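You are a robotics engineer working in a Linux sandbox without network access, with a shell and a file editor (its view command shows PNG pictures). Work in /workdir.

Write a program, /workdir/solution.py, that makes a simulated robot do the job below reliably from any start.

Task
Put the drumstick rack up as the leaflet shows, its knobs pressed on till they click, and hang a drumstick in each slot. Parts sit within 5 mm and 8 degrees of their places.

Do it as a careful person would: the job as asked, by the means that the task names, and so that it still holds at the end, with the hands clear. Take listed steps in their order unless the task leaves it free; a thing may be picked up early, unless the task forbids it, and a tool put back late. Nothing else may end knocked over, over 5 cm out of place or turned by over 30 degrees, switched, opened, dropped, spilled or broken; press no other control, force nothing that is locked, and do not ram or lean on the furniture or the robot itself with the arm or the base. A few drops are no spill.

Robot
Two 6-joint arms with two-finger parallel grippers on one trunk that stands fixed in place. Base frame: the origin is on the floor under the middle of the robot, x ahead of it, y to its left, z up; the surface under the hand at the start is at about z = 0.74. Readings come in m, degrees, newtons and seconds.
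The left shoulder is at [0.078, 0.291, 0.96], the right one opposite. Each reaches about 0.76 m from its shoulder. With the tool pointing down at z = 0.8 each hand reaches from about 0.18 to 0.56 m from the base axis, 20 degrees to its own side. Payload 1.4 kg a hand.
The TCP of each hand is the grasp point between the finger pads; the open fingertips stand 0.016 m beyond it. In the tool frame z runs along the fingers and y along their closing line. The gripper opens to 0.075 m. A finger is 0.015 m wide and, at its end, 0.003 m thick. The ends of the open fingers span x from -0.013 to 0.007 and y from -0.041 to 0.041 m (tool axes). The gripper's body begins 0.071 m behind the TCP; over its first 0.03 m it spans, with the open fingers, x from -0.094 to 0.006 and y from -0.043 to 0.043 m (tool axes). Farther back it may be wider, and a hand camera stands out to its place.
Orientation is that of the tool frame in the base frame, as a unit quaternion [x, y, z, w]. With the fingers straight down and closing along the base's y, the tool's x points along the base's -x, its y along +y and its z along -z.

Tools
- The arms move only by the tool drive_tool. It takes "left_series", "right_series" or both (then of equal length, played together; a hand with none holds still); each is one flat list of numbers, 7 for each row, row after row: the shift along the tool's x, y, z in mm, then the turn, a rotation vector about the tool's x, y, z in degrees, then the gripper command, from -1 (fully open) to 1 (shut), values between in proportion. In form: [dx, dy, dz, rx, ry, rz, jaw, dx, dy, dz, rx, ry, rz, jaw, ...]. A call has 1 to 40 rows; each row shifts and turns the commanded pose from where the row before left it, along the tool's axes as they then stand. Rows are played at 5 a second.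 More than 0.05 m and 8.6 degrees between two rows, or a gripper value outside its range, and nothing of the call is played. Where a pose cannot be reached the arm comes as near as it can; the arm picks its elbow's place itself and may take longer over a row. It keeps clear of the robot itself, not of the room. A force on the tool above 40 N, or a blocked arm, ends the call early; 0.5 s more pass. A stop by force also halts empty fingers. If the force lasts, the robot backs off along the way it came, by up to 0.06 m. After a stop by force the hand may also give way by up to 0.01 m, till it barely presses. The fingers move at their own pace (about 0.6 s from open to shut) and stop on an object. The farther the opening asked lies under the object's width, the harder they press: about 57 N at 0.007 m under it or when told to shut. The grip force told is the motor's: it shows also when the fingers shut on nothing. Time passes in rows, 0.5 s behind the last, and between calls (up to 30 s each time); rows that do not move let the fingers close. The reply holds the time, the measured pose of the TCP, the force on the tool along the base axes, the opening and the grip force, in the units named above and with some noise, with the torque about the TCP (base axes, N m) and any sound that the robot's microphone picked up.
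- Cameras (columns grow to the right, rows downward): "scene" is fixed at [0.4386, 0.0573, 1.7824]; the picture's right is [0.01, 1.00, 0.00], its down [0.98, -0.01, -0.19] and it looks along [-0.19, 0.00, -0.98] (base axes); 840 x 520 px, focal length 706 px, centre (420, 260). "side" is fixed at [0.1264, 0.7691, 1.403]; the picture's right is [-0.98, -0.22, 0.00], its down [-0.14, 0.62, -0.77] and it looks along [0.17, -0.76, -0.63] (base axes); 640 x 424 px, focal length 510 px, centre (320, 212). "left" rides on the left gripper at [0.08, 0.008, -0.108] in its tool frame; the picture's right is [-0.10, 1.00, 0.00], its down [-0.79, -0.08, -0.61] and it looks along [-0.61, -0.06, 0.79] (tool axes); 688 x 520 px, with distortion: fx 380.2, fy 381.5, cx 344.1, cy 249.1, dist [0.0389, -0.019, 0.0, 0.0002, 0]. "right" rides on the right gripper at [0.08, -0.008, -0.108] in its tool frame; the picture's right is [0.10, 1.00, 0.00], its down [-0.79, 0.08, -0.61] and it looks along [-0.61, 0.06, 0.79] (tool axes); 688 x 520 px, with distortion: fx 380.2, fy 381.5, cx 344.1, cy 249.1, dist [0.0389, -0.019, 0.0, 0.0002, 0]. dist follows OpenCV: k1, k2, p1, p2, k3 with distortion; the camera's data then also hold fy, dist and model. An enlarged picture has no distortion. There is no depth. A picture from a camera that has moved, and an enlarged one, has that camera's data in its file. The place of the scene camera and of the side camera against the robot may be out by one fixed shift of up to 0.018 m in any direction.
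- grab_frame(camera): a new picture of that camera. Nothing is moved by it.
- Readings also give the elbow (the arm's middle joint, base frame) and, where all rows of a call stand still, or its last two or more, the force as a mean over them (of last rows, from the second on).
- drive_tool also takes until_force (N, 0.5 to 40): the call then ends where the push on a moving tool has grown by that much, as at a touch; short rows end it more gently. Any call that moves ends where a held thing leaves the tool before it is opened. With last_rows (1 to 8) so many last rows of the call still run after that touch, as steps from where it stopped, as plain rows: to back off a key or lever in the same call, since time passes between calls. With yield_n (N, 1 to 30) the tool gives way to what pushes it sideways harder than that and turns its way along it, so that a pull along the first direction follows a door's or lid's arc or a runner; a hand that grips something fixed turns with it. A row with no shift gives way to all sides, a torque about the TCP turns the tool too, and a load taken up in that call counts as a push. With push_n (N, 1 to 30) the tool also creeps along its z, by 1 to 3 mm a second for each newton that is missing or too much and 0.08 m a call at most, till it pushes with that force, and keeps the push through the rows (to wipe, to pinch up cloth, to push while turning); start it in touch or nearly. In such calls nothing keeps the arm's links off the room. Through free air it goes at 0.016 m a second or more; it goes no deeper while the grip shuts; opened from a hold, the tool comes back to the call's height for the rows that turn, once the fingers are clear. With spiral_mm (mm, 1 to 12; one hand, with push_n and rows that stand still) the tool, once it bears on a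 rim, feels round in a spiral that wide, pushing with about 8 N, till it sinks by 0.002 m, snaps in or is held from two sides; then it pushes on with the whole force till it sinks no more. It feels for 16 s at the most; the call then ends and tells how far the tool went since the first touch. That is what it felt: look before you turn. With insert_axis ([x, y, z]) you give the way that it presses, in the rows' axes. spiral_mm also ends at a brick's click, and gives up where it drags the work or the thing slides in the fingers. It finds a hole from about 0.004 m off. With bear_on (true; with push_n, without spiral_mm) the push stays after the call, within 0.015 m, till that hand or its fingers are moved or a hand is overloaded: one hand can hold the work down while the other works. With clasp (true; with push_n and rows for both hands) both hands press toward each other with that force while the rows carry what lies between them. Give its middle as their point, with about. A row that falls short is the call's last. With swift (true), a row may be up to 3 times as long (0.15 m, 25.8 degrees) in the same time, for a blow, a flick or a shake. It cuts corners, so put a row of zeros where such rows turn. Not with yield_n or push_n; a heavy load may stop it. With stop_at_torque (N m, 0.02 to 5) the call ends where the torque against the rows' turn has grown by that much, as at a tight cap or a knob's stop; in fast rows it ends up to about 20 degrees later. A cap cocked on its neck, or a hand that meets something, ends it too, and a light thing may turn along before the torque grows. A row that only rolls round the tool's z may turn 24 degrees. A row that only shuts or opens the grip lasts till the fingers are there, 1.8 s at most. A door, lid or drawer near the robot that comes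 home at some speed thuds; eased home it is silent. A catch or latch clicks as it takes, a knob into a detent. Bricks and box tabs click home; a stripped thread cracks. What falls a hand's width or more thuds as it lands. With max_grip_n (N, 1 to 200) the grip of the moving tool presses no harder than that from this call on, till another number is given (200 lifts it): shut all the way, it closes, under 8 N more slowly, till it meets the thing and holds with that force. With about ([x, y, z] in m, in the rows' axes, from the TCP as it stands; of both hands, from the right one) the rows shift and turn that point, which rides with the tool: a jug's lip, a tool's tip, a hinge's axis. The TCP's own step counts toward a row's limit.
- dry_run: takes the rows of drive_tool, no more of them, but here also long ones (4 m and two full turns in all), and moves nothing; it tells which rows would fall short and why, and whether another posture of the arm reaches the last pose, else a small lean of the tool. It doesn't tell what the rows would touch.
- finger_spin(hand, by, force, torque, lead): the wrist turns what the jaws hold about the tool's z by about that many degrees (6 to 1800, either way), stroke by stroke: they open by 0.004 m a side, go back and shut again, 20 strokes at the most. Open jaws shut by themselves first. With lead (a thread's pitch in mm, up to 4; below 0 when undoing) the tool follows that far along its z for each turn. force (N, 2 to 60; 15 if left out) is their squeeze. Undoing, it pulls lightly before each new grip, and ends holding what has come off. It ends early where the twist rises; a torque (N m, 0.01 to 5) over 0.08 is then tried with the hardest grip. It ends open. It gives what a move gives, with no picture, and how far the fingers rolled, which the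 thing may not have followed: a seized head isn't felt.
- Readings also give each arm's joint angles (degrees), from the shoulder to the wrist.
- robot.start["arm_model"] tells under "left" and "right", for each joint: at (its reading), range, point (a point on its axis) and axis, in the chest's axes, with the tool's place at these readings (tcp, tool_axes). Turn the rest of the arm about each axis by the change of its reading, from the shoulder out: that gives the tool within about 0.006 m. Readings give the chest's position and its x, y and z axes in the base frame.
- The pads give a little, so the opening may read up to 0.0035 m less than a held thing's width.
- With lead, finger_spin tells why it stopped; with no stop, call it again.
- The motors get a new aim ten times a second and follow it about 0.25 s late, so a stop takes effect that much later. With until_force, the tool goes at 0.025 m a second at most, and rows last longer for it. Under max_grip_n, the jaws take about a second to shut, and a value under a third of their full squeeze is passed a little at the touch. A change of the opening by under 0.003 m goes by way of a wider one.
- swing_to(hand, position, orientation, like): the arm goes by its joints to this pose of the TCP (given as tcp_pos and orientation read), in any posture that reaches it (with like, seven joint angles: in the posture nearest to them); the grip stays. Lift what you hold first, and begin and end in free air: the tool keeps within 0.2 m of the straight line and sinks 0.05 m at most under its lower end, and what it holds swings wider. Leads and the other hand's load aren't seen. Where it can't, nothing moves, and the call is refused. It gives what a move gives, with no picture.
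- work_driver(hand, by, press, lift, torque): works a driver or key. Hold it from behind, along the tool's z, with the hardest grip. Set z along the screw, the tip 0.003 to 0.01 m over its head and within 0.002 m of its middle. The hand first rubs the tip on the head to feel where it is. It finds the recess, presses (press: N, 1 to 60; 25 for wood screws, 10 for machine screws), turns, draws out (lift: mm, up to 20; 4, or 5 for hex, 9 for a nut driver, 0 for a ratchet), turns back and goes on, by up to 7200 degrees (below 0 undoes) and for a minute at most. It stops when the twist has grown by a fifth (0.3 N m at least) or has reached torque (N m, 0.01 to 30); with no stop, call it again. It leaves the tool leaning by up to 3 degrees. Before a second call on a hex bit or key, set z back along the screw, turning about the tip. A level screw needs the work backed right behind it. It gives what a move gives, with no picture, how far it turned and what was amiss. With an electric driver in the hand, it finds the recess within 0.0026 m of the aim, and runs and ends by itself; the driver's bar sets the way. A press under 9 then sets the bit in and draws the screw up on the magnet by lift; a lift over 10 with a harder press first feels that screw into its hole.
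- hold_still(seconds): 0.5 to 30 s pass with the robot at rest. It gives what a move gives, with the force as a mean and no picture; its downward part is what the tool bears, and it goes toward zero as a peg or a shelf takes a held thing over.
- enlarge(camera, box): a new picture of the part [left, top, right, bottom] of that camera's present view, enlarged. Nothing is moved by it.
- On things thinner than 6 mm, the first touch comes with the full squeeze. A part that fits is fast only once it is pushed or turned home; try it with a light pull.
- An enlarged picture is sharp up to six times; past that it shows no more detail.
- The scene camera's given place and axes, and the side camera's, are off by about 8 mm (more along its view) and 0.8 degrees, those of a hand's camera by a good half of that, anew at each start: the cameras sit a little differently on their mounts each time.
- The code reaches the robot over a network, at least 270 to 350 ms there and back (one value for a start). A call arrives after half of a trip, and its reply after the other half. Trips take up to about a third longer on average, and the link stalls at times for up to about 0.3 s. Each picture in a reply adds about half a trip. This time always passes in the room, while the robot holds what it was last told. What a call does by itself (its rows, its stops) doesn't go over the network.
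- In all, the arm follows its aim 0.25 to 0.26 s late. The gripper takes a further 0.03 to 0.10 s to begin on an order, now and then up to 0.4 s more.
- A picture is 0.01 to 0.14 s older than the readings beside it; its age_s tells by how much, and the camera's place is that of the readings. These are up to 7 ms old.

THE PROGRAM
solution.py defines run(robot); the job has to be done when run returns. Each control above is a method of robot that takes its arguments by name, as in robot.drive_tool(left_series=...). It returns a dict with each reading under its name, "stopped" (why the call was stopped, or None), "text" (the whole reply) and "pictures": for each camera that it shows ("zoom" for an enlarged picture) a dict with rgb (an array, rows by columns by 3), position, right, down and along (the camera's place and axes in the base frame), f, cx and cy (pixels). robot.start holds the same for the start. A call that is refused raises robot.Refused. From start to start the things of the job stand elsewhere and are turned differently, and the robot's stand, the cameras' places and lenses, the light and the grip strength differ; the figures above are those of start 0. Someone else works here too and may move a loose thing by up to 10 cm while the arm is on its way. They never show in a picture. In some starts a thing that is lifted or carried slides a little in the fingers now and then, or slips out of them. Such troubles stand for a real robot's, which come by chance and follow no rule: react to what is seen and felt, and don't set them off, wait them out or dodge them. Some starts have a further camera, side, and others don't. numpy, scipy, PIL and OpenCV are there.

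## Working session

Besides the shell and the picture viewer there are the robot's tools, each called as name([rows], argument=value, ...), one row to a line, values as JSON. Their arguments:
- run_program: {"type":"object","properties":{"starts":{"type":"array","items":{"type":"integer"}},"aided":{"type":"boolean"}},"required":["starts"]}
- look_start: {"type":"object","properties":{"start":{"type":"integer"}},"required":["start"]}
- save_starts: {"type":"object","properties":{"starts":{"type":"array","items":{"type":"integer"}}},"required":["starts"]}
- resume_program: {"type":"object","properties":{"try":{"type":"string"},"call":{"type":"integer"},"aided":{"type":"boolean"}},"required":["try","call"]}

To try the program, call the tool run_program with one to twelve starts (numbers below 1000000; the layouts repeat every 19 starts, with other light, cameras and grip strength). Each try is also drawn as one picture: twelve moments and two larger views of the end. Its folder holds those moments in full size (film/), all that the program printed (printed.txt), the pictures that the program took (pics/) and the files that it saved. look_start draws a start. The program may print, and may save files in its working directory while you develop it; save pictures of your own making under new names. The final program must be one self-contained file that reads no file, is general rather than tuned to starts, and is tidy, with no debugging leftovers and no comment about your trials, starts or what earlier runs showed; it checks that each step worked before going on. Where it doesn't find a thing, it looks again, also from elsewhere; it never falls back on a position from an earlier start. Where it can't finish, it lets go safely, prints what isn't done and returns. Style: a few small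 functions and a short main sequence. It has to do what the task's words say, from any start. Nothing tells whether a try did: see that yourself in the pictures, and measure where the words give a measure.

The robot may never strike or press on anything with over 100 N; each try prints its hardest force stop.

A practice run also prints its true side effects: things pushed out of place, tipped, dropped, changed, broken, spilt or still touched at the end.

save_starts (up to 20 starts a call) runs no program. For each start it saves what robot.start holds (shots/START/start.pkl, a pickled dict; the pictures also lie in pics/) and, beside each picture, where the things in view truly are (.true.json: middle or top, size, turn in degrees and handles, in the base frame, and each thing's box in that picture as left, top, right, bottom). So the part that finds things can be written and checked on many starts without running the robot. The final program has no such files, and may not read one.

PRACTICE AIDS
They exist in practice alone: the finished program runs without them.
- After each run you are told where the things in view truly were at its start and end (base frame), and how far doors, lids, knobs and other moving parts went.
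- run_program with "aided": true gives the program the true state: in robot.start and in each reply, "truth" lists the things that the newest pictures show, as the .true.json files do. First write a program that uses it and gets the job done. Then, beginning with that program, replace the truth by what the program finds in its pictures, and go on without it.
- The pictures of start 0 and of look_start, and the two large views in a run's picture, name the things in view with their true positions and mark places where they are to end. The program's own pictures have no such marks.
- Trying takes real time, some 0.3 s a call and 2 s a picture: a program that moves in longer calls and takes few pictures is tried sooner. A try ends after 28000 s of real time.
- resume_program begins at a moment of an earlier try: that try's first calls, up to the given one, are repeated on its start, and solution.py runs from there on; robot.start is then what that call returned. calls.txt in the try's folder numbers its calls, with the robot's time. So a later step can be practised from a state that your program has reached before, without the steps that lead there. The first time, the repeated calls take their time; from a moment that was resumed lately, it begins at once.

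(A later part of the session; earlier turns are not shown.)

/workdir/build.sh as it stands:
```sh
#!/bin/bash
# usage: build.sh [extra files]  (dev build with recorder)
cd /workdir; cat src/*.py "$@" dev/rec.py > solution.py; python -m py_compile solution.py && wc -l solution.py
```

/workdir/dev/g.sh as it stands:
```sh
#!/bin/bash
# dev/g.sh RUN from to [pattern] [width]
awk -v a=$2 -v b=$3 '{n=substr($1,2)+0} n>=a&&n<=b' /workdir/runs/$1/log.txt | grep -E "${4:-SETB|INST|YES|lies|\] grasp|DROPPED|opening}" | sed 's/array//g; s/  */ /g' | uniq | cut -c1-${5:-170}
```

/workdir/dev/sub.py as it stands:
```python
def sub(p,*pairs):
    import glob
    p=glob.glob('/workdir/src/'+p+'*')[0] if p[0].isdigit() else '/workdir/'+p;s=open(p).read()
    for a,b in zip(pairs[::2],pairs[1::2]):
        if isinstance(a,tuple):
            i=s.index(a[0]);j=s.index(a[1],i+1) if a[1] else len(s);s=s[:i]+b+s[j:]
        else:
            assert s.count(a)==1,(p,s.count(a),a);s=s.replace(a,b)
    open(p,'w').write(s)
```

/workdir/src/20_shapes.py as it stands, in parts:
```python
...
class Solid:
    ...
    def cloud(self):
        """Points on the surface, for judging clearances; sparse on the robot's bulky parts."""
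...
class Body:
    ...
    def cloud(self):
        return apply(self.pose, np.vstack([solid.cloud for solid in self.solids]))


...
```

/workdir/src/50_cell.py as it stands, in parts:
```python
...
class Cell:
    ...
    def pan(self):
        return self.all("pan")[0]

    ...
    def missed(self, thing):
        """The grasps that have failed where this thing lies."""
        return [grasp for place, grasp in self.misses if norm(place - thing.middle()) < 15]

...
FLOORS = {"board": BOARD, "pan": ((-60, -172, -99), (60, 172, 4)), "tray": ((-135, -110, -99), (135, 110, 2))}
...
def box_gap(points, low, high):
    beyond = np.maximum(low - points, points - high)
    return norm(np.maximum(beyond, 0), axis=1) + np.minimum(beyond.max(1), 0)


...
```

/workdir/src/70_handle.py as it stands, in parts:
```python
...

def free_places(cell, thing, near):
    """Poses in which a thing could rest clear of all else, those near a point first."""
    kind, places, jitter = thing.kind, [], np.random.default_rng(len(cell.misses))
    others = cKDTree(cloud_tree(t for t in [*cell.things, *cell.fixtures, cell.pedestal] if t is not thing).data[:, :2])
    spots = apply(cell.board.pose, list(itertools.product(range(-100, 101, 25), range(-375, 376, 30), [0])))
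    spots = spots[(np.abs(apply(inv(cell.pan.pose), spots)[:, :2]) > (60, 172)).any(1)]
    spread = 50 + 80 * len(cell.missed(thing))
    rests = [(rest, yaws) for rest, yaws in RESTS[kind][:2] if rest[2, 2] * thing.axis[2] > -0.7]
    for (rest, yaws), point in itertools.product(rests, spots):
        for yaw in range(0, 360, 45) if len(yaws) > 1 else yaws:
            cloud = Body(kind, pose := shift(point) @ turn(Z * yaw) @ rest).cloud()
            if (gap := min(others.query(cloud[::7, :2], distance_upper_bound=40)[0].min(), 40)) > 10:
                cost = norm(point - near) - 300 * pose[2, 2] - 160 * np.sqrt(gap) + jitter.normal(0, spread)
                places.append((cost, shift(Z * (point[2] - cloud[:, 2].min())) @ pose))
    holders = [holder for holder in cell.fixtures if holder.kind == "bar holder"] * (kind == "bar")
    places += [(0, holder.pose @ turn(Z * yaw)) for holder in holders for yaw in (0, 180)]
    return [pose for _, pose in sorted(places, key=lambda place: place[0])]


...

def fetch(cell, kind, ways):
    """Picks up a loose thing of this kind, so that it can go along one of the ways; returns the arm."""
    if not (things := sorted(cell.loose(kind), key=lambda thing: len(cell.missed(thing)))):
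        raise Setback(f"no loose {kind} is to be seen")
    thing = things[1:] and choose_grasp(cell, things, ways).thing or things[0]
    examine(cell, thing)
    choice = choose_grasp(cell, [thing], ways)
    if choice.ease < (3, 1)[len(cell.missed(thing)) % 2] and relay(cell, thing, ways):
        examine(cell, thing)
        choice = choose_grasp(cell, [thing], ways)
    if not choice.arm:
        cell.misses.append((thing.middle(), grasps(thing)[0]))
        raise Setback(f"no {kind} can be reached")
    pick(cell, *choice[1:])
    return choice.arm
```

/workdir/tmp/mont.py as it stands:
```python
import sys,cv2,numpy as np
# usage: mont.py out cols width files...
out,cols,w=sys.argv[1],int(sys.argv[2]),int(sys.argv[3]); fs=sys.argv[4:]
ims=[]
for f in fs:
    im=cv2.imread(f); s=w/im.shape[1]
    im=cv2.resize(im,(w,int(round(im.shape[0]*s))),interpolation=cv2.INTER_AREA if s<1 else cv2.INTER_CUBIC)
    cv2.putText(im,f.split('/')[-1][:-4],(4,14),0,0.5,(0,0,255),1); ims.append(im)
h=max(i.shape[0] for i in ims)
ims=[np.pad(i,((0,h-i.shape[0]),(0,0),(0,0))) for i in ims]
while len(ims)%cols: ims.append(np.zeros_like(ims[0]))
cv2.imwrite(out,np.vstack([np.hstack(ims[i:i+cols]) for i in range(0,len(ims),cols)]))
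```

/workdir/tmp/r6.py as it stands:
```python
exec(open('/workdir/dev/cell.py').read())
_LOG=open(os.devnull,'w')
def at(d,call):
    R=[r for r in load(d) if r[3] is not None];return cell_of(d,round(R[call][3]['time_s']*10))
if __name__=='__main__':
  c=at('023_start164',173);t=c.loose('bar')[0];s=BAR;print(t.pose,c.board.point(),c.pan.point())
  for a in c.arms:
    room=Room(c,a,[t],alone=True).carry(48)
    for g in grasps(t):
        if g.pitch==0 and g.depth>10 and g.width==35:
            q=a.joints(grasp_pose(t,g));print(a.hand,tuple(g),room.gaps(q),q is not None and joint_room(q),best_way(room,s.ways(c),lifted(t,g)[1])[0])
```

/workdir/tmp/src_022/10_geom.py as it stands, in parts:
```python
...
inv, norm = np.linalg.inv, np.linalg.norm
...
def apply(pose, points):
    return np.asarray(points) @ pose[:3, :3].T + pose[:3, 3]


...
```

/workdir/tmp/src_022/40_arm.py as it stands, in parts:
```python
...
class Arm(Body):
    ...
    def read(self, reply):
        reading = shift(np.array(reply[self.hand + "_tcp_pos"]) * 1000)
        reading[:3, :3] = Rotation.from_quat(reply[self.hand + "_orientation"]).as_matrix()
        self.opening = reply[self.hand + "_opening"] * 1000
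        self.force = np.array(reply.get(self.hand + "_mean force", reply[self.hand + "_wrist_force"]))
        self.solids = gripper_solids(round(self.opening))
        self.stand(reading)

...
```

```bash
cd /workdir && dev/g.sh 026_start163 138 250 "SETB|INST|YES|\] grasp|opening|at grasp" 150 | grep -v "grasp 0 None"; echo; dev/g.sh 024_start164 56 90 "SETB|lies|INST|knob \[" 200;  python tmp/mont.py tmp/a.png 2 700 runs/025_start166/v010.jpg runs/025_start166/v022.jpg runs/025_start166/v024.jpg runs/025_start166/v028.jpg
```

```text
[138 1200s] INSTALLED drumstick 4 from the right 0.5499411306331602 [-0.32 0.09 -0.44 0.61 -1.36 -1.74]
[144 1214s] SETBACK no drumstick can be reached
[156 1261s] grasp 1.7795307990897589 ('right', 'drumstick', ([503.34, 69.43, 778.92])) (([ -0., -0., -106.]), 44, 10, 0, 55, 13, 0, 0, 0)
[156 1261s] grasp 0.8071344305671505 ('left', 'drumstick', ([503.34, 69.43, 778.92])) (([ -0., -0., -106.]), 44, 10, 0, 55, 13, 0, 0, 0)
[156 1261s] grasp 11.344949478482327 ('left', 'drumstick', ([408.56, 492.64, 770.24])) (([0., 0., 1.]), 24, 9, 0, 0, 8, 15, 0, 0)
[164 1294s] at grasp [-0.58 0.48 -0.17 0.21 0.12 -0. ] [-1.01 1.38 1.23]
[165 1296s] opening 40.2 [ 0.37 -0.42 1.05]
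[166 1298s] SETBACK the drumstick slipped out of the fingers
[191 1397s] grasp 2.8352627863237636 ('right', 'drumstick', ([492.76, 54.7 , 778.54])) (([ -0., -0., -106.]), 44, 10, 0, 55, 13, 0, -14, 0)
[191 1397s] grasp 1.4176313931618818 ('right', 'drumstick', ([492.76, 54.7 , 778.54])) (([ -0., -0., -106.]), 44, 10, 0, 55, 13, 0, -14, 0)
[191 1397s] grasp 11.47832217777352 ('left', 'drumstick', ([295.08, -31.57, 770.36])) (([0., 0., 1.]), 24, 9, 180, 0, 8, 15, 0, 0)
[194 1430s] strayed YES drumstick 0.5 [-1.64 -0.93 -0.01 0.03 -0.48 -0.48]
[198 1441s] at grasp [-0.1 -0.11 -0.46 -0.09 -0.06 -0.11] [-0.91 -2.93 1.46]
[199 1443s] opening 38.1 [-0.92 -2.29 1.65]
[212 1489s] grasp 11.83505681896326 ('left', 'drumstick', ([295.02, -28.39, 769.13])) (([0., 0., 1.]), 24, 9, 180, 0, 8, 15, 0, 0)
[218 1517s] at grasp [ 0.15 0.38 -1.04 0.02 -0.13 0.09] [-0.83 1.15 1.36]
[219 1519s] opening 25.8 [ 0.92 -1.26 1.85]
[223 1526s] strayed YES drumstick 0.48 [ 1.56 0.16 -1.17 -0.05 -2.34 0.25]
[241 1559s] INSTALLED drumstick 5 from the right 0.15861818559393753 [ 0.1 -0.1 -0.07 0.26 -1.14 -0.51]

[64 636s] INSTALLED bar 0.26525657579832257 [-0.1 -0.12 0.13 -0.01 -0.02 -0.03]
[70 665s] lies knob [(0.29, 0, -153), (0.29, 0, -174), (0.23, 180, -3), (0.16, 90, -3), (0.16, 90, 171)] [-0.31 -0.05 -0.03]
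[70 665s] SETBACK the knob is not where it should be
[77 691s] knob [(1.06, 450, -260, 756, 'K'), (0.78, 449, -260, 756, ''), (0.7, 386, -290, 756, ''), (0.59, 448, -260, 775, ''), (0.55, 384, -290, 775, ''), (0.5, 380, -299, 768, ''), (0.49, 450, -250,
[83 727s] lies knob [(0.83, 0, -146), (0.82, 0, -119), (0.52, 180, 66), (0.45, 90, -6), (0.42, 90, -25)] [-0.14 -0.32 0.07]
```

View /workdir/tmp/a.png

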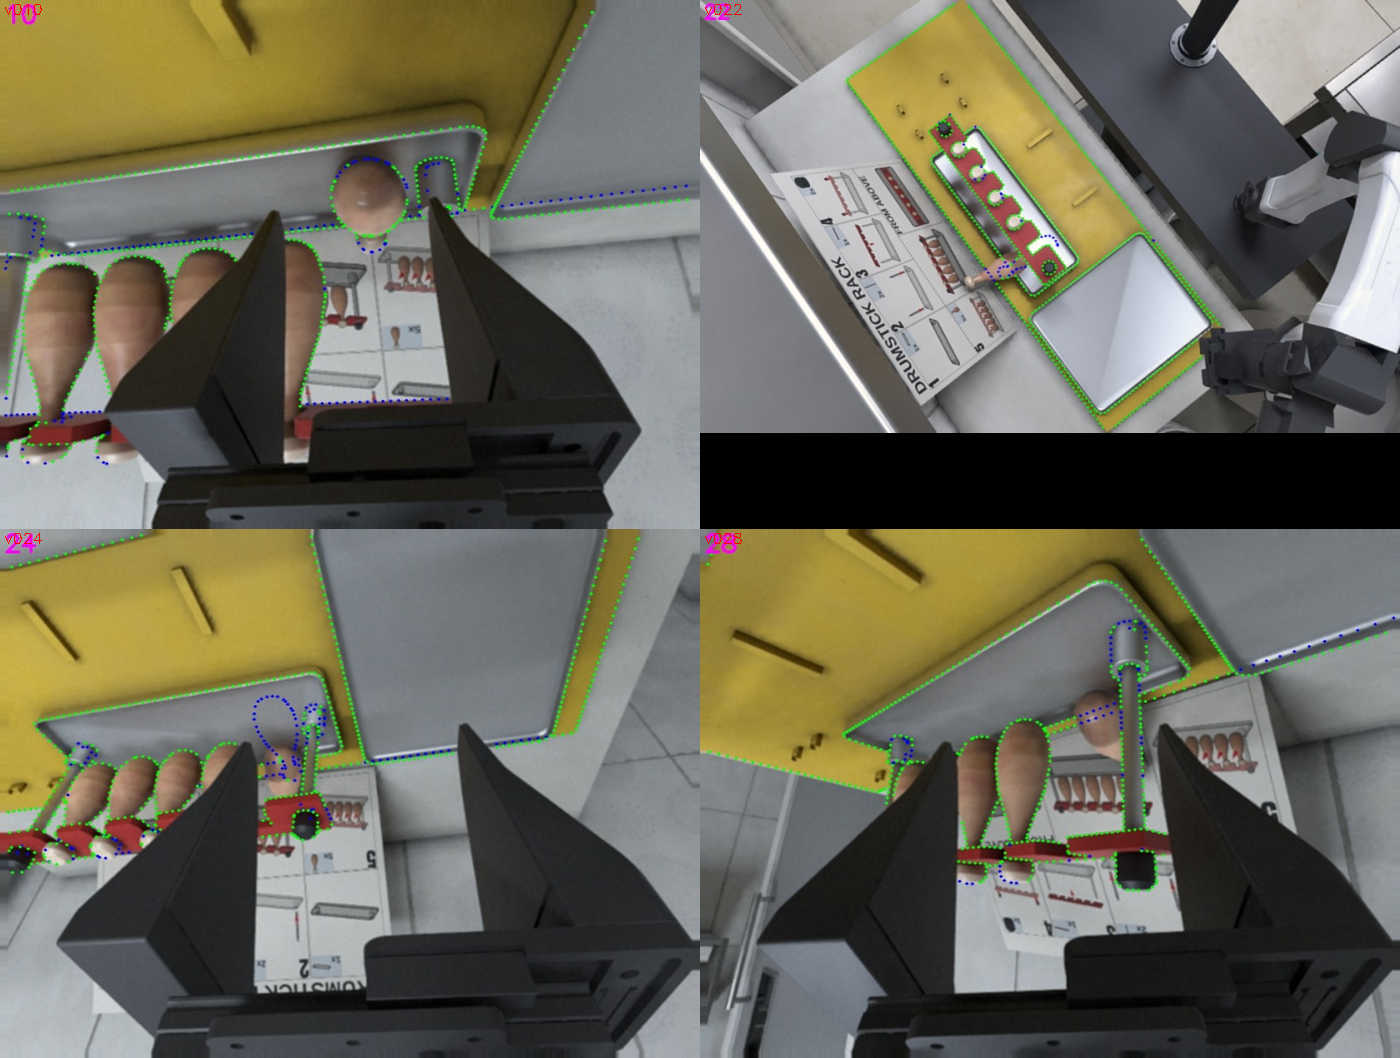

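```bash
cd /workdir && cat > tmp/e1.py <<'E'
exec(open('/workdir/dev/sub.py').read())
sub('70','''def fetch(cell, kind, ways):
    """Picks up a loose thing of this kind, so that it can go along one of the ways; returns the arm."""
''','''def fetch(cell, kind, ways):
    """Picks up a loose thing of this kind, so that it can go along one of the ways; returns the arm.

    One that lies in the pan goes first, before the rack is built up over it.
    """
''',
'''    thing = things[1:] and''','''    things = [t for t in things if over_pan(cell, t.cloud()).any() and len(cell.missed(t)) < 2] or things
    thing = things[1:] and''',
'''    spots = spots[(np.abs(apply(inv(cell.pan.pose), spots)[:, :2]) > (60, 172)).any(1)]
    spread = 50 + 80 * len(cell.missed(thing))
''','''    spots, spread = spots[~over_pan(cell, spots)], 50 + 80 * len(cell.missed(thing))
''',
'def free_places(','''def over_pan(cell, points):
    return box_gap(apply(inv(cell.pan.pose), points) * (1, 1, 0), *FLOORS["pan"]) < 0


def free_places(''')
E
python tmp/e1.py && ./build.sh && timeout 550 python tmp/r7.py 165/129 && cp -r src tmp/src_027
```

```text
2032 solution.py
165/129 [401.27 -93.79 769.15] [ 0.99 -0.03  0.11] direct 1.8
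  rough 8.0 ('right', (array([  0.,   0., 152.]), 8, 9, 0, 0, 14, 0, 0, 0))
  pick right (array([  0.,   0., 152.]), 8, 9, 0, 0, 14, 0, 0, 0)
  route in True
  to [ 314.19 -235.34  760.82] [1. 0. 0.] 0 route out True
   True 19s
```

run_program(starts=[211,212,213,214,215,216,217,218,219,220,221,222])

```text
start 211: the program ran to its end; ended at 1046 s after 405 calls; force stops 0; side effects: none; picture: runs/027_start211/film.png
truly, at the start (base frame, m): rack post middle [0.42, -0.11, 0.77], turned -90.0 degrees; rack post middle [0.42, -0.175, 0.77], turned -90.0 degrees; slotted bar middle [0.275, 0.12, 0.766], turned -90.0 degrees; chicken drumstick middle [0.273, 0.449, 0.775], turned 3.0 degrees; chicken drumstick middle [0.324, 0.411, 0.775], turned 176.0 degrees; chicken drumstick middle [0.372, 0.449, 0.775], turned 2.0 degrees; chicken drumstick middle [0.414, 0.411, 0.775], turned -175.0 degrees; chicken drumstick middle [0.468, 0.449, 0.775], turned -2.0 degrees; post knob middle [0.239, -0.223, 0.764], turned -97.0 degrees; post knob middle [0.224, -0.123, 0.764], turned -103.0 degrees; long yellow board middle [0.37, 0.14, 0.755], turned -90.0 degrees; drip pan middle [0.42, 0.12, 0.771], turned -90.0 degrees; steel chicken tray middle [0.37, 0.43, 0.761], turned -90.0 degrees; drumstick rack leaflet middle [0.62, 0.14, 0.873], turned -90.0 degrees
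truly, at the end (base frame, m): rack post middle [0.42, -0.029, 0.838], turned -80.0 degrees; rack post middle [0.42, 0.27, 0.838], turned -65.0 degrees; slotted bar middle [0.421, 0.12, 0.902], turned -90.0 degrees; chicken drumstick middle [0.421, 0.067, 0.859], turned -90.0 degrees; chicken drumstick middle [0.422, 0.014, 0.859], turned 91.0 degrees; chicken drumstick middle [0.421, 0.12, 0.859], turned -90.0 degrees; chicken drumstick middle [0.422, 0.172, 0.859], turned 90.0 degrees; chicken drumstick middle [0.421, 0.226, 0.859], turned -89.0 degrees; post knob middle [0.421, -0.029, 0.917], turned -86.0 degrees; post knob middle [0.42, 0.27, 0.917], turned 106.0 degrees; steel chicken tray middle [0.37, 0.43, 0.761], turned -90.0 degrees; long yellow board middle [0.37, 0.14, 0.755], turned -90.0 degrees; drip pan middle [0.42, 0.12, 0.771], turned -90.0 degrees

start 212: the program ran to its end; ended at 1093 s after 411 calls; force stops 0; side effects: none; picture: runs/027_start212/film.png
truly, at the start (base frame, m): rack post middle [0.42, -0.211, 0.77], turned -90.0 degrees; rack post middle [0.42, -0.276, 0.77], turned -90.0 degrees; slotted bar middle [0.275, 0.02, 0.766], turned -90.0 degrees; chicken drumstick middle [0.273, 0.349, 0.775], turned 3.0 degrees; chicken drumstick middle [0.324, 0.311, 0.775], turned 176.0 degrees; chicken drumstick middle [0.372, 0.349, 0.775], turned 2.0 degrees; chicken drumstick middle [0.415, 0.311, 0.775], turned -175.0 degrees; chicken drumstick middle [0.468, 0.349, 0.775], turned -2.0 degrees; post knob middle [0.293, -0.242, 0.764], turned -153.0 degrees; post knob middle [0.479, -0.341, 0.764], turned 128.0 degrees; long yellow board middle [0.37, 0.04, 0.755], turned -90.0 degrees; drip pan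 middle [0.42, 0.02, 0.771], turned -90.0 degrees; steel chicken tray middle [0.37, 0.33, 0.761], turned -90.0 degrees; drumstick rack leaflet middle [0.62, 0.04, 0.873], turned -90.0 degrees
truly, at the end (base frame, m): rack post middle [0.421, -0.13, 0.838], turned -28.0 degrees; rack post middle [0.42, 0.17, 0.838], turned -43.0 degrees; slotted bar middle [0.42, 0.02, 0.902], turned -90.0 degrees; chicken drumstick middle [0.421, -0.033, 0.859], turned 90.0 degrees; chicken drumstick middle [0.421, -0.087, 0.859], turned 90.0 degrees; chicken drumstick middle [0.42, 0.019, 0.859], turned 90.0 degrees; chicken drumstick middle [0.421, 0.073, 0.859], turned 89.0 degrees; chicken drumstick middle [0.421, 0.125, 0.859], turned 90.0 degrees; post knob middle [0.42, 0.17, 0.917], turned -155.0 degrees; post knob middle [0.421, -0.131, 0.917], turned -166.0 degrees; steel chicken tray middle [0.37, 0.33, 0.761], turned -90.0 degrees

start 213: the program ran to its end; ended at 1041 s after 396 calls; force stops 0; side effects: none; picture: runs/027_start213/film.png
truly, at the start (base frame, m): rack post middle [0.42, -0.211, 0.77], turned -90.0 degrees; rack post middle [0.42, -0.276, 0.77], turned -90.0 degrees; slotted bar middle [0.275, 0.02, 0.766], turned -90.0 degrees; chicken drumstick middle [0.273, 0.349, 0.775], turned 3.0 degrees; chicken drumstick middle [0.324, 0.311, 0.775], turned 176.0 degrees; chicken drumstick middle [0.372, 0.349, 0.775], turned 2.0 degrees; chicken drumstick middle [0.415, 0.311, 0.775], turned -175.0 degrees; chicken drumstick middle [0.468, 0.349, 0.775], turned -2.0 degrees; post knob middle [0.438, -0.309, 0.764], turned 13.0 degrees; post knob middle [0.244, -0.337, 0.764], turned -24.0 degrees; long yellow board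 middle [0.37, 0.04, 0.755], turned -90.0 degrees; drip pan middle [0.42, 0.02, 0.771], turned -90.0 degrees; steel chicken tray middle [0.37, 0.33, 0.761], turned -90.0 degrees; drumstick rack leaflet middle [0.625, 0.025, 0.873], turned -89.0 degrees
truly, at the end (base frame, m): rack post middle [0.42, -0.13, 0.838], turned -33.0 degrees; rack post middle [0.42, 0.17, 0.838], turned -69.0 degrees; slotted bar middle [0.419, 0.02, 0.902], turned -90.0 degrees; chicken drumstick middle [0.418, -0.086, 0.859], turned 90.0 degrees; chicken drumstick middle [0.42, -0.033, 0.859], turned 91.0 degrees; chicken drumstick middle [0.42, 0.017, 0.859], turned 90.0 degrees; chicken drumstick middle [0.42, 0.072, 0.859], turned 90.0 degrees; chicken drumstick middle [0.42, 0.125, 0.859], turned 89.0 degrees; post knob middle [0.42, -0.13, 0.917], turned -107.0 degrees; post knob middle [0.42, 0.17, 0.917], turned -23.0 degrees; steel chicken tray middle [0.37, 0.33, 0.761], turned -90.0 degrees

start 214: the program ran to its end; ended at 1151 s after 439 calls; force stops 0; side effects: none; picture: runs/027_start214/film.png
truly, at the start (base frame, m): rack post middle [0.42, -0.211, 0.77], turned -90.0 degrees; rack post middle [0.42, -0.276, 0.77], turned -90.0 degrees; slotted bar middle [0.275, 0.02, 0.766], turned -90.0 degrees; chicken drumstick middle [0.273, 0.349, 0.775], turned 3.0 degrees; chicken drumstick middle [0.324, 0.311, 0.775], turned 176.0 degrees; chicken drumstick middle [0.372, 0.349, 0.775], turned 2.0 degrees; chicken drumstick middle [0.415, 0.311, 0.775], turned -175.0 degrees; chicken drumstick middle [0.468, 0.349, 0.775], turned -2.0 degrees; post knob middle [0.26, -0.176, 0.764], turned 31.0 degrees; post knob middle [0.276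, -0.314, 0.764], turned 166.0 degrees; drip pan middle [0.42, 0.02, 0.771], turned -90.0 degrees; long yellow board middle [0.37, 0.04, 0.755], turned -90.0 degrees; steel chicken tray middle [0.37, 0.33, 0.761], turned -90.0 degrees; drumstick rack leaflet middle [0.625, 0.012, 0.873], turned -91.0 degrees
truly, at the end (base frame, m): rack post middle [0.42, -0.13, 0.838], turned -25.0 degrees; rack post middle [0.42, 0.17, 0.838], turned -70.0 degrees; slotted bar middle [0.42, 0.02, 0.902], turned -90.0 degrees; chicken drumstick middle [0.421, 0.071, 0.859], turned 90.0 degrees; chicken drumstick middle [0.419, -0.086, 0.859], turned 90.0 degrees; chicken drumstick middle [0.42, -0.033, 0.859], turned 90.0 degrees; chicken drumstick middle [0.42, 0.019, 0.859], turned 90.0 degrees; chicken drumstick middle [0.419, 0.126, 0.859], turned -90.0 degrees; post knob middle [0.42, 0.17, 0.917], turned 99.0 degrees; post knob middle [0.42, -0.131, 0.917], turned 35.0 degrees; steel chicken tray middle [0.37, 0.33, 0.761], turned -90.0 degrees
Setback: something is in the hand's way

start 215: the program ran to its end; ended at 1482 s after 501 calls; force stops 0; side effects: none; picture: runs/027_start215/film.png
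truly, at the start (base frame, m): rack post middle [0.37, -0.16, 0.77], turned -90.0 degrees; rack post middle [0.37, -0.225, 0.77], turned -90.0 degrees; slotted bar middle [0.225, 0.07, 0.766], turned -90.0 degrees; chicken drumstick middle [0.223, 0.399, 0.775], turned 3.0 degrees; chicken drumstick middle [0.274, 0.361, 0.775], turned 176.0 degrees; chicken drumstick middle [0.322, 0.399, 0.775], turned 2.0 degrees; chicken drumstick middle [0.364, 0.361, 0.775], turned -175.0 degrees; chicken drumstick middle [0.418, 0.399, 0.775], turned -2.0 degrees; post knob middle [0.43, -0.291, 0.764], turned 46.0 degrees; post knob middle [0.371, -0.306, 0.764], turned -175.0 degrees; long yellow board middle [0.32, 0.09, 0.755], turned -90.0 degrees; drip pan middle [0.37, 0.07, 0.771], turned -90.0 degrees; steel chicken tray middle [0.32, 0.38, 0.761], turned -90.0 degrees; drumstick rack leaflet middle [0.57, 0.09, 0.873], turned -90.0 degrees
truly, at the end (base frame, m): rack post middle [0.37, 0.22, 0.838], turned -52.0 degrees; rack post middle [0.37, -0.08, 0.838], turned -22.0 degrees; slotted bar middle [0.371, 0.07, 0.902], turned -90.0 degrees; chicken drumstick middle [0.371, 0.016, 0.859], turned 89.0 degrees; chicken drumstick middle [0.369, -0.036, 0.859], turned 90.0 degrees; chicken drumstick middle [0.372, 0.069, 0.859], turned 91.0 degrees; chicken drumstick middle [0.371, 0.122, 0.859], turned 90.0 degrees; chicken drumstick middle [0.372, 0.175, 0.859], turned 90.0 degrees; post knob middle [0.37, -0.08, 0.917], turned -168.0 degrees; post knob middle [0.371, 0.221, 0.917], turned -175.0 degrees; steel chicken tray middle [0.32, 0.38, 0.761], turned -90.0 degrees; long yellow board middle [0.32, 0.09, 0.755], turned -90.0 degrees
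Setback: no bar can be reached
Setback: something is in the hand's way
Setback: no bar can be reached

start 216: the program ran to its end; ended at 1111 s after 407 calls; force stops 0; side effects: none; picture: runs/027_start216/film.png
truly, at the start (base frame, m): rack post middle [0.42, -0.11, 0.77], turned -90.0 degrees; rack post middle [0.42, -0.175, 0.77], turned -90.0 degrees; slotted bar middle [0.275, 0.12, 0.766], turned -90.0 degrees; chicken drumstick middle [0.273, 0.449, 0.775], turned 3.0 degrees; chicken drumstick middle [0.324, 0.411, 0.775], turned 176.0 degrees; chicken drumstick middle [0.372, 0.449, 0.775], turned 2.0 degrees; chicken drumstick middle [0.414, 0.411, 0.775], turned -175.0 degrees; chicken drumstick middle [0.468, 0.449, 0.775], turned -2.0 degrees; post knob middle [0.331, -0.236, 0.764], turned -171.0 degrees; post knob middle [0.265, -0.238, 0.764], turned -52.0 degrees; long yellow board middle [0.37, 0.14, 0.755], turned -90.0 degrees; steel chicken tray middle [0.37, 0.43, 0.761], turned -90.0 degrees; drip pan middle [0.42, 0.12, 0.771], turned -90.0 degrees; drumstick rack leaflet middle [0.62, 0.14, 0.873], turned -90.0 degrees
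truly, at the end (base frame, m): rack post middle [0.42, -0.03, 0.838], turned -83.0 degrees; rack post middle [0.42, 0.27, 0.838], turned -68.0 degrees; slotted bar middle [0.42, 0.12, 0.902], turned -90.0 degrees; chicken drumstick middle [0.42, 0.067, 0.859], turned -89.0 degrees; chicken drumstick middle [0.419, 0.014, 0.859], turned 91.0 degrees; chicken drumstick middle [0.42, 0.12, 0.859], turned 91.0 degrees; chicken drumstick middle [0.421, 0.174, 0.859], turned 90.0 degrees; chicken drumstick middle [0.421, 0.226, 0.859], turned 91.0 degrees; post knob middle [0.42, -0.029, 0.917], turned 110.0 degrees; post knob middle [0.42, 0.27, 0.917], turned -4.0 degrees; steel chicken tray middle [0.37, 0.43, 0.761], turned -90.0 degrees; long yellow board middle [0.37, 0.14, 0.755], turned -90.0 degrees; drip pan middle [0.42, 0.12, 0.771], turned -90.0 degrees

start 217: the program ran to its end; ended at 1282 s after 451 calls; force stops 0; side effects: none; picture: runs/027_start217/film.png
truly, at the start (base frame, m): rack post middle [0.37, -0.16, 0.77], turned -90.0 degrees; rack post middle [0.37, -0.225, 0.77], turned -90.0 degrees; slotted bar middle [0.225, 0.07, 0.766], turned -90.0 degrees; chicken drumstick middle [0.223, 0.399, 0.775], turned 3.0 degrees; chicken drumstick middle [0.274, 0.361, 0.775], turned 176.0 degrees; chicken drumstick middle [0.322, 0.399, 0.775], turned 2.0 degrees; chicken drumstick middle [0.364, 0.361, 0.775], turned -175.0 degrees; chicken drumstick middle [0.418, 0.399, 0.775], turned -2.0 degrees; post knob middle [0.21, -0.317, 0.764], turned -146.0 degrees; post knob middle [0.282, 0.029, 0.764], turned 8.0 degrees; steel chicken tray middle [0.32, 0.38, 0.761], turned -90.0 degrees; drip pan middle [0.37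, 0.07, 0.771], turned -90.0 degrees; long yellow board middle [0.32, 0.09, 0.755], turned -90.0 degrees; drumstick rack leaflet middle [0.578, 0.048, 0.873], turned -91.0 degrees
truly, at the end (base frame, m): rack post middle [0.37, -0.08, 0.838], turned 29.0 degrees; rack post middle [0.37, 0.22, 0.838], turned -60.0 degrees; slotted bar middle [0.371, 0.07, 0.902], turned -90.0 degrees; chicken drumstick middle [0.372, 0.017, 0.859], turned -89.0 degrees; chicken drumstick middle [0.37, -0.036, 0.859], turned 91.0 degrees; chicken drumstick middle [0.371, 0.071, 0.859], turned 91.0 degrees; chicken drumstick middle [0.372, 0.123, 0.859], turned 90.0 degrees; chicken drumstick middle [0.372, 0.172, 0.859], turned -91.0 degrees; post knob middle [0.37, -0.08, 0.917], turned 65.0 degrees; post knob middle [0.371, 0.22, 0.917], turned -175.0 degrees; steel chicken tray middle [0.32, 0.38, 0.761], turned -90.0 degrees; long yellow board middle [0.32, 0.09, 0.755], turned -90.0 degrees
Setback: the post slipped out of the fingers
Setback: the knob is not where it should be
Setback: the drumstick slipped out of the fingers

start 218: the program ran to its end; ended at 1276 s after 461 calls; force stops 0; side effects: none; picture: runs/027_start218/film.png
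truly, at the start (base frame, m): rack post middle [0.42, -0.211, 0.77], turned -90.0 degrees; rack post middle [0.42, -0.276, 0.77], turned -90.0 degrees; slotted bar middle [0.275, 0.02, 0.766], turned -90.0 degrees; chicken drumstick middle [0.273, 0.349, 0.775], turned 3.0 degrees; chicken drumstick middle [0.324, 0.311, 0.775], turned 176.0 degrees; chicken drumstick middle [0.372, 0.349, 0.775], turned 2.0 degrees; chicken drumstick middle [0.415, 0.311, 0.775], turned -175.0 degrees; chicken drumstick middle [0.468, 0.349, 0.775], turned -2.0 degrees; post knob middle [0.266, -0.223, 0.764], turned 41.0 degrees; post knob middle [0.316, -0.371, 0.764], turned 71.0 degrees; steel chicken tray middle [0.37, 0.33, 0.761], turned -90.0 degrees; drip pan middle [0.42, 0.02, 0.771], turned -90.0 degrees; long yellow board middle [0.37, 0.04, 0.755], turned -90.0 degrees; drumstick rack leaflet middle [0.62, 0.04, 0.873], turned -90.0 degrees
truly, at the end (base frame, m): rack post middle [0.42, -0.13, 0.838], turned -33.0 degrees; rack post middle [0.42, 0.169, 0.838], turned -69.0 degrees; slotted bar middle [0.421, 0.02, 0.902], turned -90.0 degrees; chicken drumstick middle [0.422, -0.086, 0.859], turned 90.0 degrees; chicken drumstick middle [0.422, 0.02, 0.859], turned 91.0 degrees; chicken drumstick middle [0.422, -0.033, 0.859], turned 90.0 degrees; chicken drumstick middle [0.422, 0.073, 0.859], turned 90.0 degrees; chicken drumstick middle [0.422, 0.122, 0.859], turned 91.0 degrees; post knob middle [0.42, 0.169, 0.917], turned 44.0 degrees; post knob middle [0.421, -0.131, 0.917], turned -77.0 degrees; steel chicken tray middle [0.37, 0.33, 0.761], turned -90.0 degrees
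Setback: the drumstick slipped out of the fingers
Setback: the drumstick slipped out of the fingers

start 219: the program ran to its end; ended at 1104 s after 413 calls; force stops 0; side effects: none; picture: runs/027_start219/film.png
truly, at the start (base frame, m): rack post middle [0.42, -0.211, 0.77], turned -90.0 degrees; rack post middle [0.42, -0.276, 0.77], turned -90.0 degrees; slotted bar middle [0.275, 0.02, 0.766], turned -90.0 degrees; chicken drumstick middle [0.273, 0.349, 0.775], turned 3.0 degrees; chicken drumstick middle [0.324, 0.311, 0.775], turned 176.0 degrees; chicken drumstick middle [0.372, 0.349, 0.775], turned 2.0 degrees; chicken drumstick middle [0.415, 0.311, 0.775], turned -175.0 degrees; chicken drumstick middle [0.468, 0.349, 0.775], turned -2.0 degrees; post knob middle [0.33, -0.052, 0.764], turned -84.0 degrees; post knob middle [0.427, -0.372, 0.764], turned 68.0 degrees; steel chicken tray middle [0.37, 0.33, 0.761], turned -90.0 degrees; long yellow board middle [0.37, 0.04, 0.755], turned -90.0 degrees; drip pan middle [0.42, 0.02, 0.771], turned -90.0 degrees; drumstick rack leaflet middle [0.62, 0.04, 0.873], turned -90.0 degrees
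truly, at the end (base frame, m): rack post middle [0.42, 0.17, 0.838], turned -53.0 degrees; rack post middle [0.421, -0.13, 0.838], turned -80.0 degrees; slotted bar middle [0.42, 0.02, 0.902], turned -90.0 degrees; chicken drumstick middle [0.42, -0.034, 0.859], turned 90.0 degrees; chicken drumstick middle [0.42, -0.086, 0.859], turned 90.0 degrees; chicken drumstick middle [0.42, 0.019, 0.859], turned 89.0 degrees; chicken drumstick middle [0.42, 0.073, 0.859], turned 91.0 degrees; chicken drumstick middle [0.42, 0.126, 0.859], turned 91.0 degrees; post knob middle [0.42, 0.169, 0.917], turned -59.0 degrees; post knob middle [0.421, -0.13, 0.917], turned 154.0 degrees; steel chicken tray middle [0.37, 0.33, 0.761], turned -90.0 degrees

start 220: the program ran to its end; ended at 1112 s after 406 calls; force stops 0; side effects: none; picture: runs/027_start220/film.png
truly, at the start (base frame, m): rack post middle [0.42, -0.11, 0.77], turned -90.0 degrees; rack post middle [0.42, -0.175, 0.77], turned -90.0 degrees; slotted bar middle [0.275, 0.12, 0.766], turned -90.0 degrees; chicken drumstick middle [0.273, 0.449, 0.775], turned 3.0 degrees; chicken drumstick middle [0.324, 0.411, 0.775], turned 176.0 degrees; chicken drumstick middle [0.372, 0.449, 0.775], turned 2.0 degrees; chicken drumstick middle [0.414, 0.411, 0.775], turned -175.0 degrees; chicken drumstick middle [0.468, 0.449, 0.775], turned -2.0 degrees; post knob middle [0.472, -0.227, 0.764], turned 55.0 degrees; post knob middle [0.393, -0.277, 0.764], turned -36.0 degrees; long yellow board middle [0.37, 0.14, 0.755], turned -90.0 degrees; drip pan middle [0.42, 0.12, 0.771], turned -90.0 degrees; steel chicken tray middle [0.37, 0.43, 0.761], turned -90.0 degrees; drumstick rack leaflet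 middle [0.632, 0.022, 0.873], turned -90.0 degrees
truly, at the end (base frame, m): rack post middle [0.42, -0.03, 0.838], turned -19.0 degrees; rack post middle [0.42, 0.27, 0.838], turned -22.0 degrees; slotted bar middle [0.42, 0.12, 0.902], turned -90.0 degrees; chicken drumstick middle [0.42, 0.066, 0.859], turned -90.0 degrees; chicken drumstick middle [0.419, 0.014, 0.859], turned 89.0 degrees; chicken drumstick middle [0.42, 0.119, 0.859], turned 90.0 degrees; chicken drumstick middle [0.42, 0.173, 0.859], turned 90.0 degrees; chicken drumstick middle [0.42, 0.226, 0.859], turned 90.0 degrees; post knob middle [0.42, 0.27, 0.917], turned 53.0 degrees; post knob middle [0.42, -0.03, 0.917], turned -145.0 degrees; steel chicken tray middle [0.37, 0.43, 0.761], turned -90.0 degrees; long yellow board middle [0.37, 0.14, 0.755], turned -90.0 degrees; drip pan middle [0.42, 0.12, 0.771], turned -90.0 degrees

start 221: the program ran to its end; ended at 1049 s after 400 calls; force stops 0; side effects: none; picture: runs/027_start221/film.png
truly, at the start (base frame, m): rack post middle [0.42, -0.16, 0.77], turned -90.0 degrees; rack post middle [0.42, -0.225, 0.77], turned -90.0 degrees; slotted bar middle [0.275, 0.07, 0.766], turned -90.0 degrees; chicken drumstick middle [0.273, 0.399, 0.775], turned 3.0 degrees; chicken drumstick middle [0.324, 0.361, 0.775], turned 176.0 degrees; chicken drumstick middle [0.372, 0.399, 0.775], turned 2.0 degrees; chicken drumstick middle [0.414, 0.361, 0.775], turned -175.0 degrees; chicken drumstick middle [0.468, 0.399, 0.775], turned -2.0 degrees; post knob middle [0.314, -0.324, 0.764], turned -20.0 degrees; post knob middle [0.449, -0.259, 0.764], turned 4.0 degrees; long yellow board middle [0.37, 0.09,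 0.755], turned -90.0 degrees; drip pan middle [0.42, 0.07, 0.771], turned -90.0 degrees; steel chicken tray middle [0.37, 0.38, 0.761], turned -90.0 degrees; drumstick rack leaflet middle [0.629, 0.055, 0.873], turned -89.0 degrees
truly, at the end (base frame, m): rack post middle [0.42, -0.08, 0.838], turned -16.0 degrees; rack post middle [0.42, 0.22, 0.838], turned -4.0 degrees; slotted bar middle [0.421, 0.07, 0.902], turned -90.0 degrees; chicken drumstick middle [0.421, 0.016, 0.859], turned 91.0 degrees; chicken drumstick middle [0.421, -0.037, 0.859], turned 90.0 degrees; chicken drumstick middle [0.421, 0.068, 0.859], turned 90.0 degrees; chicken drumstick middle [0.421, 0.122, 0.859], turned 91.0 degrees; chicken drumstick middle [0.421, 0.176, 0.859], turned 91.0 degrees; post knob middle [0.421, 0.22, 0.917], turned -19.0 degrees; post knob middle [0.42, -0.08, 0.917], turned -25.0 degrees; steel chicken tray middle [0.37, 0.38, 0.761], turned -90.0 degrees

start 222: the program ran to its end; ended at 1222 s after 447 calls; force stops 0; side effects: none; picture: runs/027_start222/film.png
truly, at the start (base frame, m): rack post middle [0.42, -0.111, 0.77], turned -90.0 degrees; rack post middle [0.42, -0.176, 0.77], turned -90.0 degrees; slotted bar middle [0.275, 0.12, 0.766], turned -90.0 degrees; chicken drumstick middle [0.273, 0.449, 0.775], turned 3.0 degrees; chicken drumstick middle [0.324, 0.411, 0.775], turned 176.0 degrees; chicken drumstick middle [0.372, 0.449, 0.775], turned 2.0 degrees; chicken drumstick middle [0.415, 0.411, 0.775], turned -175.0 degrees; chicken drumstick middle [0.468, 0.449, 0.775], turned -2.0 degrees; post knob middle [0.261, -0.225, 0.764], turned -36.0 degrees; post knob middle [0.327, -0.006, 0.764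], turned 20.0 degrees; long yellow board middle [0.37, 0.14, 0.755], turned -90.0 degrees; drip pan middle [0.42, 0.12, 0.771], turned -90.0 degrees; steel chicken tray middle [0.37, 0.43, 0.761], turned -90.0 degrees; drumstick rack leaflet middle [0.624, 0.128, 0.873], turned -90.0 degrees
truly, at the end (base frame, m): rack post middle [0.42, -0.03, 0.838], turned -81.0 degrees; rack post middle [0.42, 0.27, 0.838], turned -69.0 degrees; slotted bar middle [0.42, 0.12, 0.902], turned -90.0 degrees; chicken drumstick middle [0.42, 0.014, 0.859], turned -91.0 degrees; chicken drumstick middle [0.419, 0.066, 0.859], turned 89.0 degrees; chicken drumstick middle [0.419, 0.12, 0.859], turned -90.0 degrees; chicken drumstick middle [0.42, 0.172, 0.859], turned 90.0 degrees; chicken drumstick middle [0.42, 0.226, 0.859], turned -89.0 degrees; post knob middle [0.42, -0.03, 0.917], turned -112.0 degrees; post knob middle [0.42, 0.27, 0.917], turned -177.0 degrees; steel chicken tray middle [0.37, 0.43, 0.761], turned -90.0 degrees; long yellow board middle [0.37, 0.14, 0.755], turned -90.0 degrees; drip pan middle [0.42, 0.12, 0.771], turned -90.0 degrees
Setback: something is in the hand's way
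Setback: the knob is not where it should be
```

```bash
cd /workdir; grep -c "would meet" runs/027_*/log.txt | tr '\n' ' '; echo; grep -h SETB runs/027_start21[457]/log.txt runs/027_start222/log.txt; dev/g.sh 027_start215 95 230 "SETB|INST|YES|\] grasp|opening|at grasp" 170 | grep -v "grasp 0 None"
```

```text
runs/027_start211/log.txt:0 runs/027_start212/log.txt:0 runs/027_start213/log.txt:0 runs/027_start214/log.txt:0 runs/027_start215/log.txt:0 runs/027_start216/log.txt:0 runs/027_start217/log.txt:1 runs/027_start218/log.txt:0 runs/027_start219/log.txt:0 runs/027_start220/log.txt:0 runs/027_start221/log.txt:0 runs/027_start222/log.txt:0 
[62 171s] SETBACK something is in the hand's way
[108 300s] SETBACK no bar can be reached
[131 433s] SETBACK something is in the hand's way
[165 576s] SETBACK no bar can be reached
[76 269s] SETBACK the post slipped out of the fingers
[159 504s] SETBACK the knob is not where it should be
[327 982s] SETBACK the drumstick slipped out of the fingers
[68 198s] SETBACK something is in the hand's way
[189 562s] SETBACK the knob is not where it should be
[102 281s] INSTALLED right post 0.0753021069111891 [ 0.06 -0.04 0. 0.02 0.14 0. ]
[108 300s] grasp 13.02 ('left', 'bar', ([221.8 , 71.03, 761.57])) ((-11, 26.5, 4.5), 35, 13, 0, -14, 8, 0, 0, 0)
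[108 300s] grasp 3.358422831582607 ('left', 'bar', ([221.8 , 71.03, 761.57])) ((0, np.float64(132.5), 4.5), 48, 9, 90, 0, 14, 0, 0, -3)
[108 300s] grasp 12.81 ('right', 'bar', ([221.8 , 71.03, 761.57])) ((-11, -26.5, 4.5), 35, 13, 0, -17, 8, 0, 0, 0)
[108 300s] grasp 2.244069373035313 ('left', 'bar', ([221.8 , 71.03, 761.57])) ((0, np.float64(132.5), 4.5), 48, 9, 90, 0, 14, 0, 0, -3)
[108 300s] SETBACK no bar can be reached
[121 373s] grasp 8.463 ('left', 'bar', ([221.87, 71.02, 761.82])) ((-11, -26.5, 4.5), 35, 13, 0, -14, 8, 0, 0, 0)
[121 373s] grasp 3.044222132069452 ('left', 'bar', ([221.87, 71.02, 761.82])) ((0, np.float64(132.5), 4.5), 48, 9, 90, 0, 14, 0, 0, -3)
[121 373s] grasp 8.326500000000001 ('right', 'bar', ([221.87, 71.02, 761.82])) ((-11, -26.5, 4.5), 35, 13, 0, -17, 8, 0, 0, 0)
[121 373s] grasp 2.022864041079065 ('left', 'bar', ([221.87, 71.02, 761.82])) ((0, np.float64(132.5), 4.5), 48, 9, 90, 0, 14, 0, 0, -3)
[121 373s] grasp 8.326500000000001 ('right', 'bar', ([221.87, 71.02, 761.82])) ((-11, -26.5, 4.5), 35, 13, 0, -17, 8, 0, 0, 0)
[131 433s] SETBACK something is in the hand's way
[145 486s] grasp 1.060276330793755 ('left', 'bar', ([222.98, 70.63, 761.76])) ((0, 26.5, 4.5), 48, 8, -90, 28, 9, 0, 0, 0)
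[145 486s] grasp 5.292 ('right', 'bar', ([222.98, 70.63, 761.76])) ((-11, 26.5, 4.5), 35, 13, 0, -11, 13.5, 0, 0, 0)
[145 486s] grasp 2.818162382210176 ('left', 'bar', ([222.98, 70.63, 761.76])) ((0, np.float64(132.5), 4.5), 48, 9, 90, 0, 14, 0, 0, -3)
[145 486s] grasp 5.208 ('right', 'bar', ([222.98, 70.63, 761.76])) ((-11, 26.5, 4.5), 35, 13, 0, -14, 13.5, 0, 0, 0)
[145 486s] grasp 1.7285267019846653 ('left', 'bar', ([222.98, 70.63, 761.76])) ((0, np.float64(132.5), 4.5), 48, 9, 90, 0, 14, 0, 0, -3)
[145 486s] grasp 5.208 ('right', 'bar', ([222.98, 70.63, 761.76])) ((-11, 26.5, 4.5), 35, 13, 0, -14, 13.5, 0, 0, 0)
[151 539s] at grasp [0.03 0.14 1.57 0.01 0.03 0.28] [0.63 0.47 1.17]
[152 541s] opening 34.9 [-1.07 -1.66 0.03]
[165 576s] SETBACK no bar can be reached
[178 629s] grasp 4.7627999999999995 ('right', 'bar', ([221.22, 69.66, 761.91])) ((-11, -26.5, 4.5), 35, 13, 0, -11, 13.5, 0, 0, 0)
[178 629s] grasp 2.002763831067229 ('left', 'bar', ([221.22, 69.66, 761.91])) ((0, np.float64(132.5), 4.5), 48, 9, 90, 0, 14, 0, 0, -3)
[178 629s] grasp 4.687200000000001 ('right', 'bar', ([221.22, 69.66, 761.91])) ((-11, -26.5, 4.5), 35, 13, 0, -14, 13.5, 0, 0, 0)
[178 629s] grasp 1.5522253476168593 ('left', 'bar', ([221.22, 69.66, 761.91])) ((0, np.float64(132.5), 4.5), 48, 9, 90, 0, 14, 0, 0, -3)
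[178 629s] grasp 4.687200000000001 ('right', 'bar', ([221.22, 69.66, 761.91])) ((-11, -26.5, 4.5), 35, 13, 0, -14, 13.5, 0, 0, 0)
[185 682s] at grasp [ 0.8 -0.53 0.05 -0.05 -0.08 0.15] [ 0.03 -0.24 1.76]
[186 683s] opening 34.6 [-1.17 -1.26 0.98]
[199 718s] grasp 0.925932284230199 ('left', 'bar', ([222.12, 71.19, 761.47])) ((0, -26.5, 4.5), 48, 8, -90, 28, 9, 0, 0, 0)
[206 737s] at grasp [-0.04 -0.86 0.63 -0. -0.03 -0.01] [ 0.36 -0.92 -1.74]
[207 739s] opening 47.4 [ 0.02 0.03 -0.13]
[230 783s] INSTALLED bar 1.0204085851866584 [ 0.62 0.02 -0.08 -0.08 0.15 0.15]
```

```bash
cd /workdir && for k in 211 212 213 214 215 216 217 218 219 220 221 222; do echo -n "$k: "; grep "\] grasp" runs/027_start$k/log.txt | grep -v "grasp 0 None" | awk '{printf "%s%.0f ", substr($6,2,1), $4}'; echo; done
```

```text
211: p13 p13 p9 b11 k9 k10 k9 d10 d10 d10 d10 d10 d9 d11 d11 d11 
212: p13 p12 p7 b7 k8 k9 k9 d8 d8 d9 d9 d10 d10 d10 d10 d11 
213: p13 p13 p10 b11 k6 k6 k11 d8 d7 d9 d9 d10 d10 d10 d10 d11 
214: p13 p13 p7 b11 k9 k9 k9 d5 d4 d9 d9 d10 d10 d10 d10 d10 
215: p13 p13 p12 b13 b3 b13 b2 b8 b3 b8 b2 b8 b1 b5 b3 b5 b2 b5 b5 b2 b5 b2 b5 b1 k6 k6 k11 d10 d10 d11 d11 d11 d12 d11 d11 d11 
216: p13 p12 p10 b12 k7 k7 k8 d10 d9 d11 d11 d11 d11 d11 d11 d11 
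217: p13 p13 p6 p5 b5 k12 k12 k12 k10 d10 d10 d10 d10 d11 d11 d11 d11 d11 d11 d11 
218: p13 p13 p10 b11 k8 k9 k10 d6 d6 d6 d6 d9 d9 d10 d10 d10 d10 d10 d10 d11 
219: p13 p13 p11 b11 k9 k9 k9 d9 d8 d10 d10 d10 d10 d11 d12 d12 
220: p11 p10 p8 b12 k5 k6 k9 d10 d10 d11 d11 d11 d11 d11 d11 d12 
221: p11 p11 p6 b11 k6 k6 k8 d9 d9 d10 d10 d10 d10 d11 d12 d11 
222: p13 p13 p9 b11 k11 k11 k11 k11 k8 d10 d10 d11 d11 d11 d11 d11 d11 d11 
```

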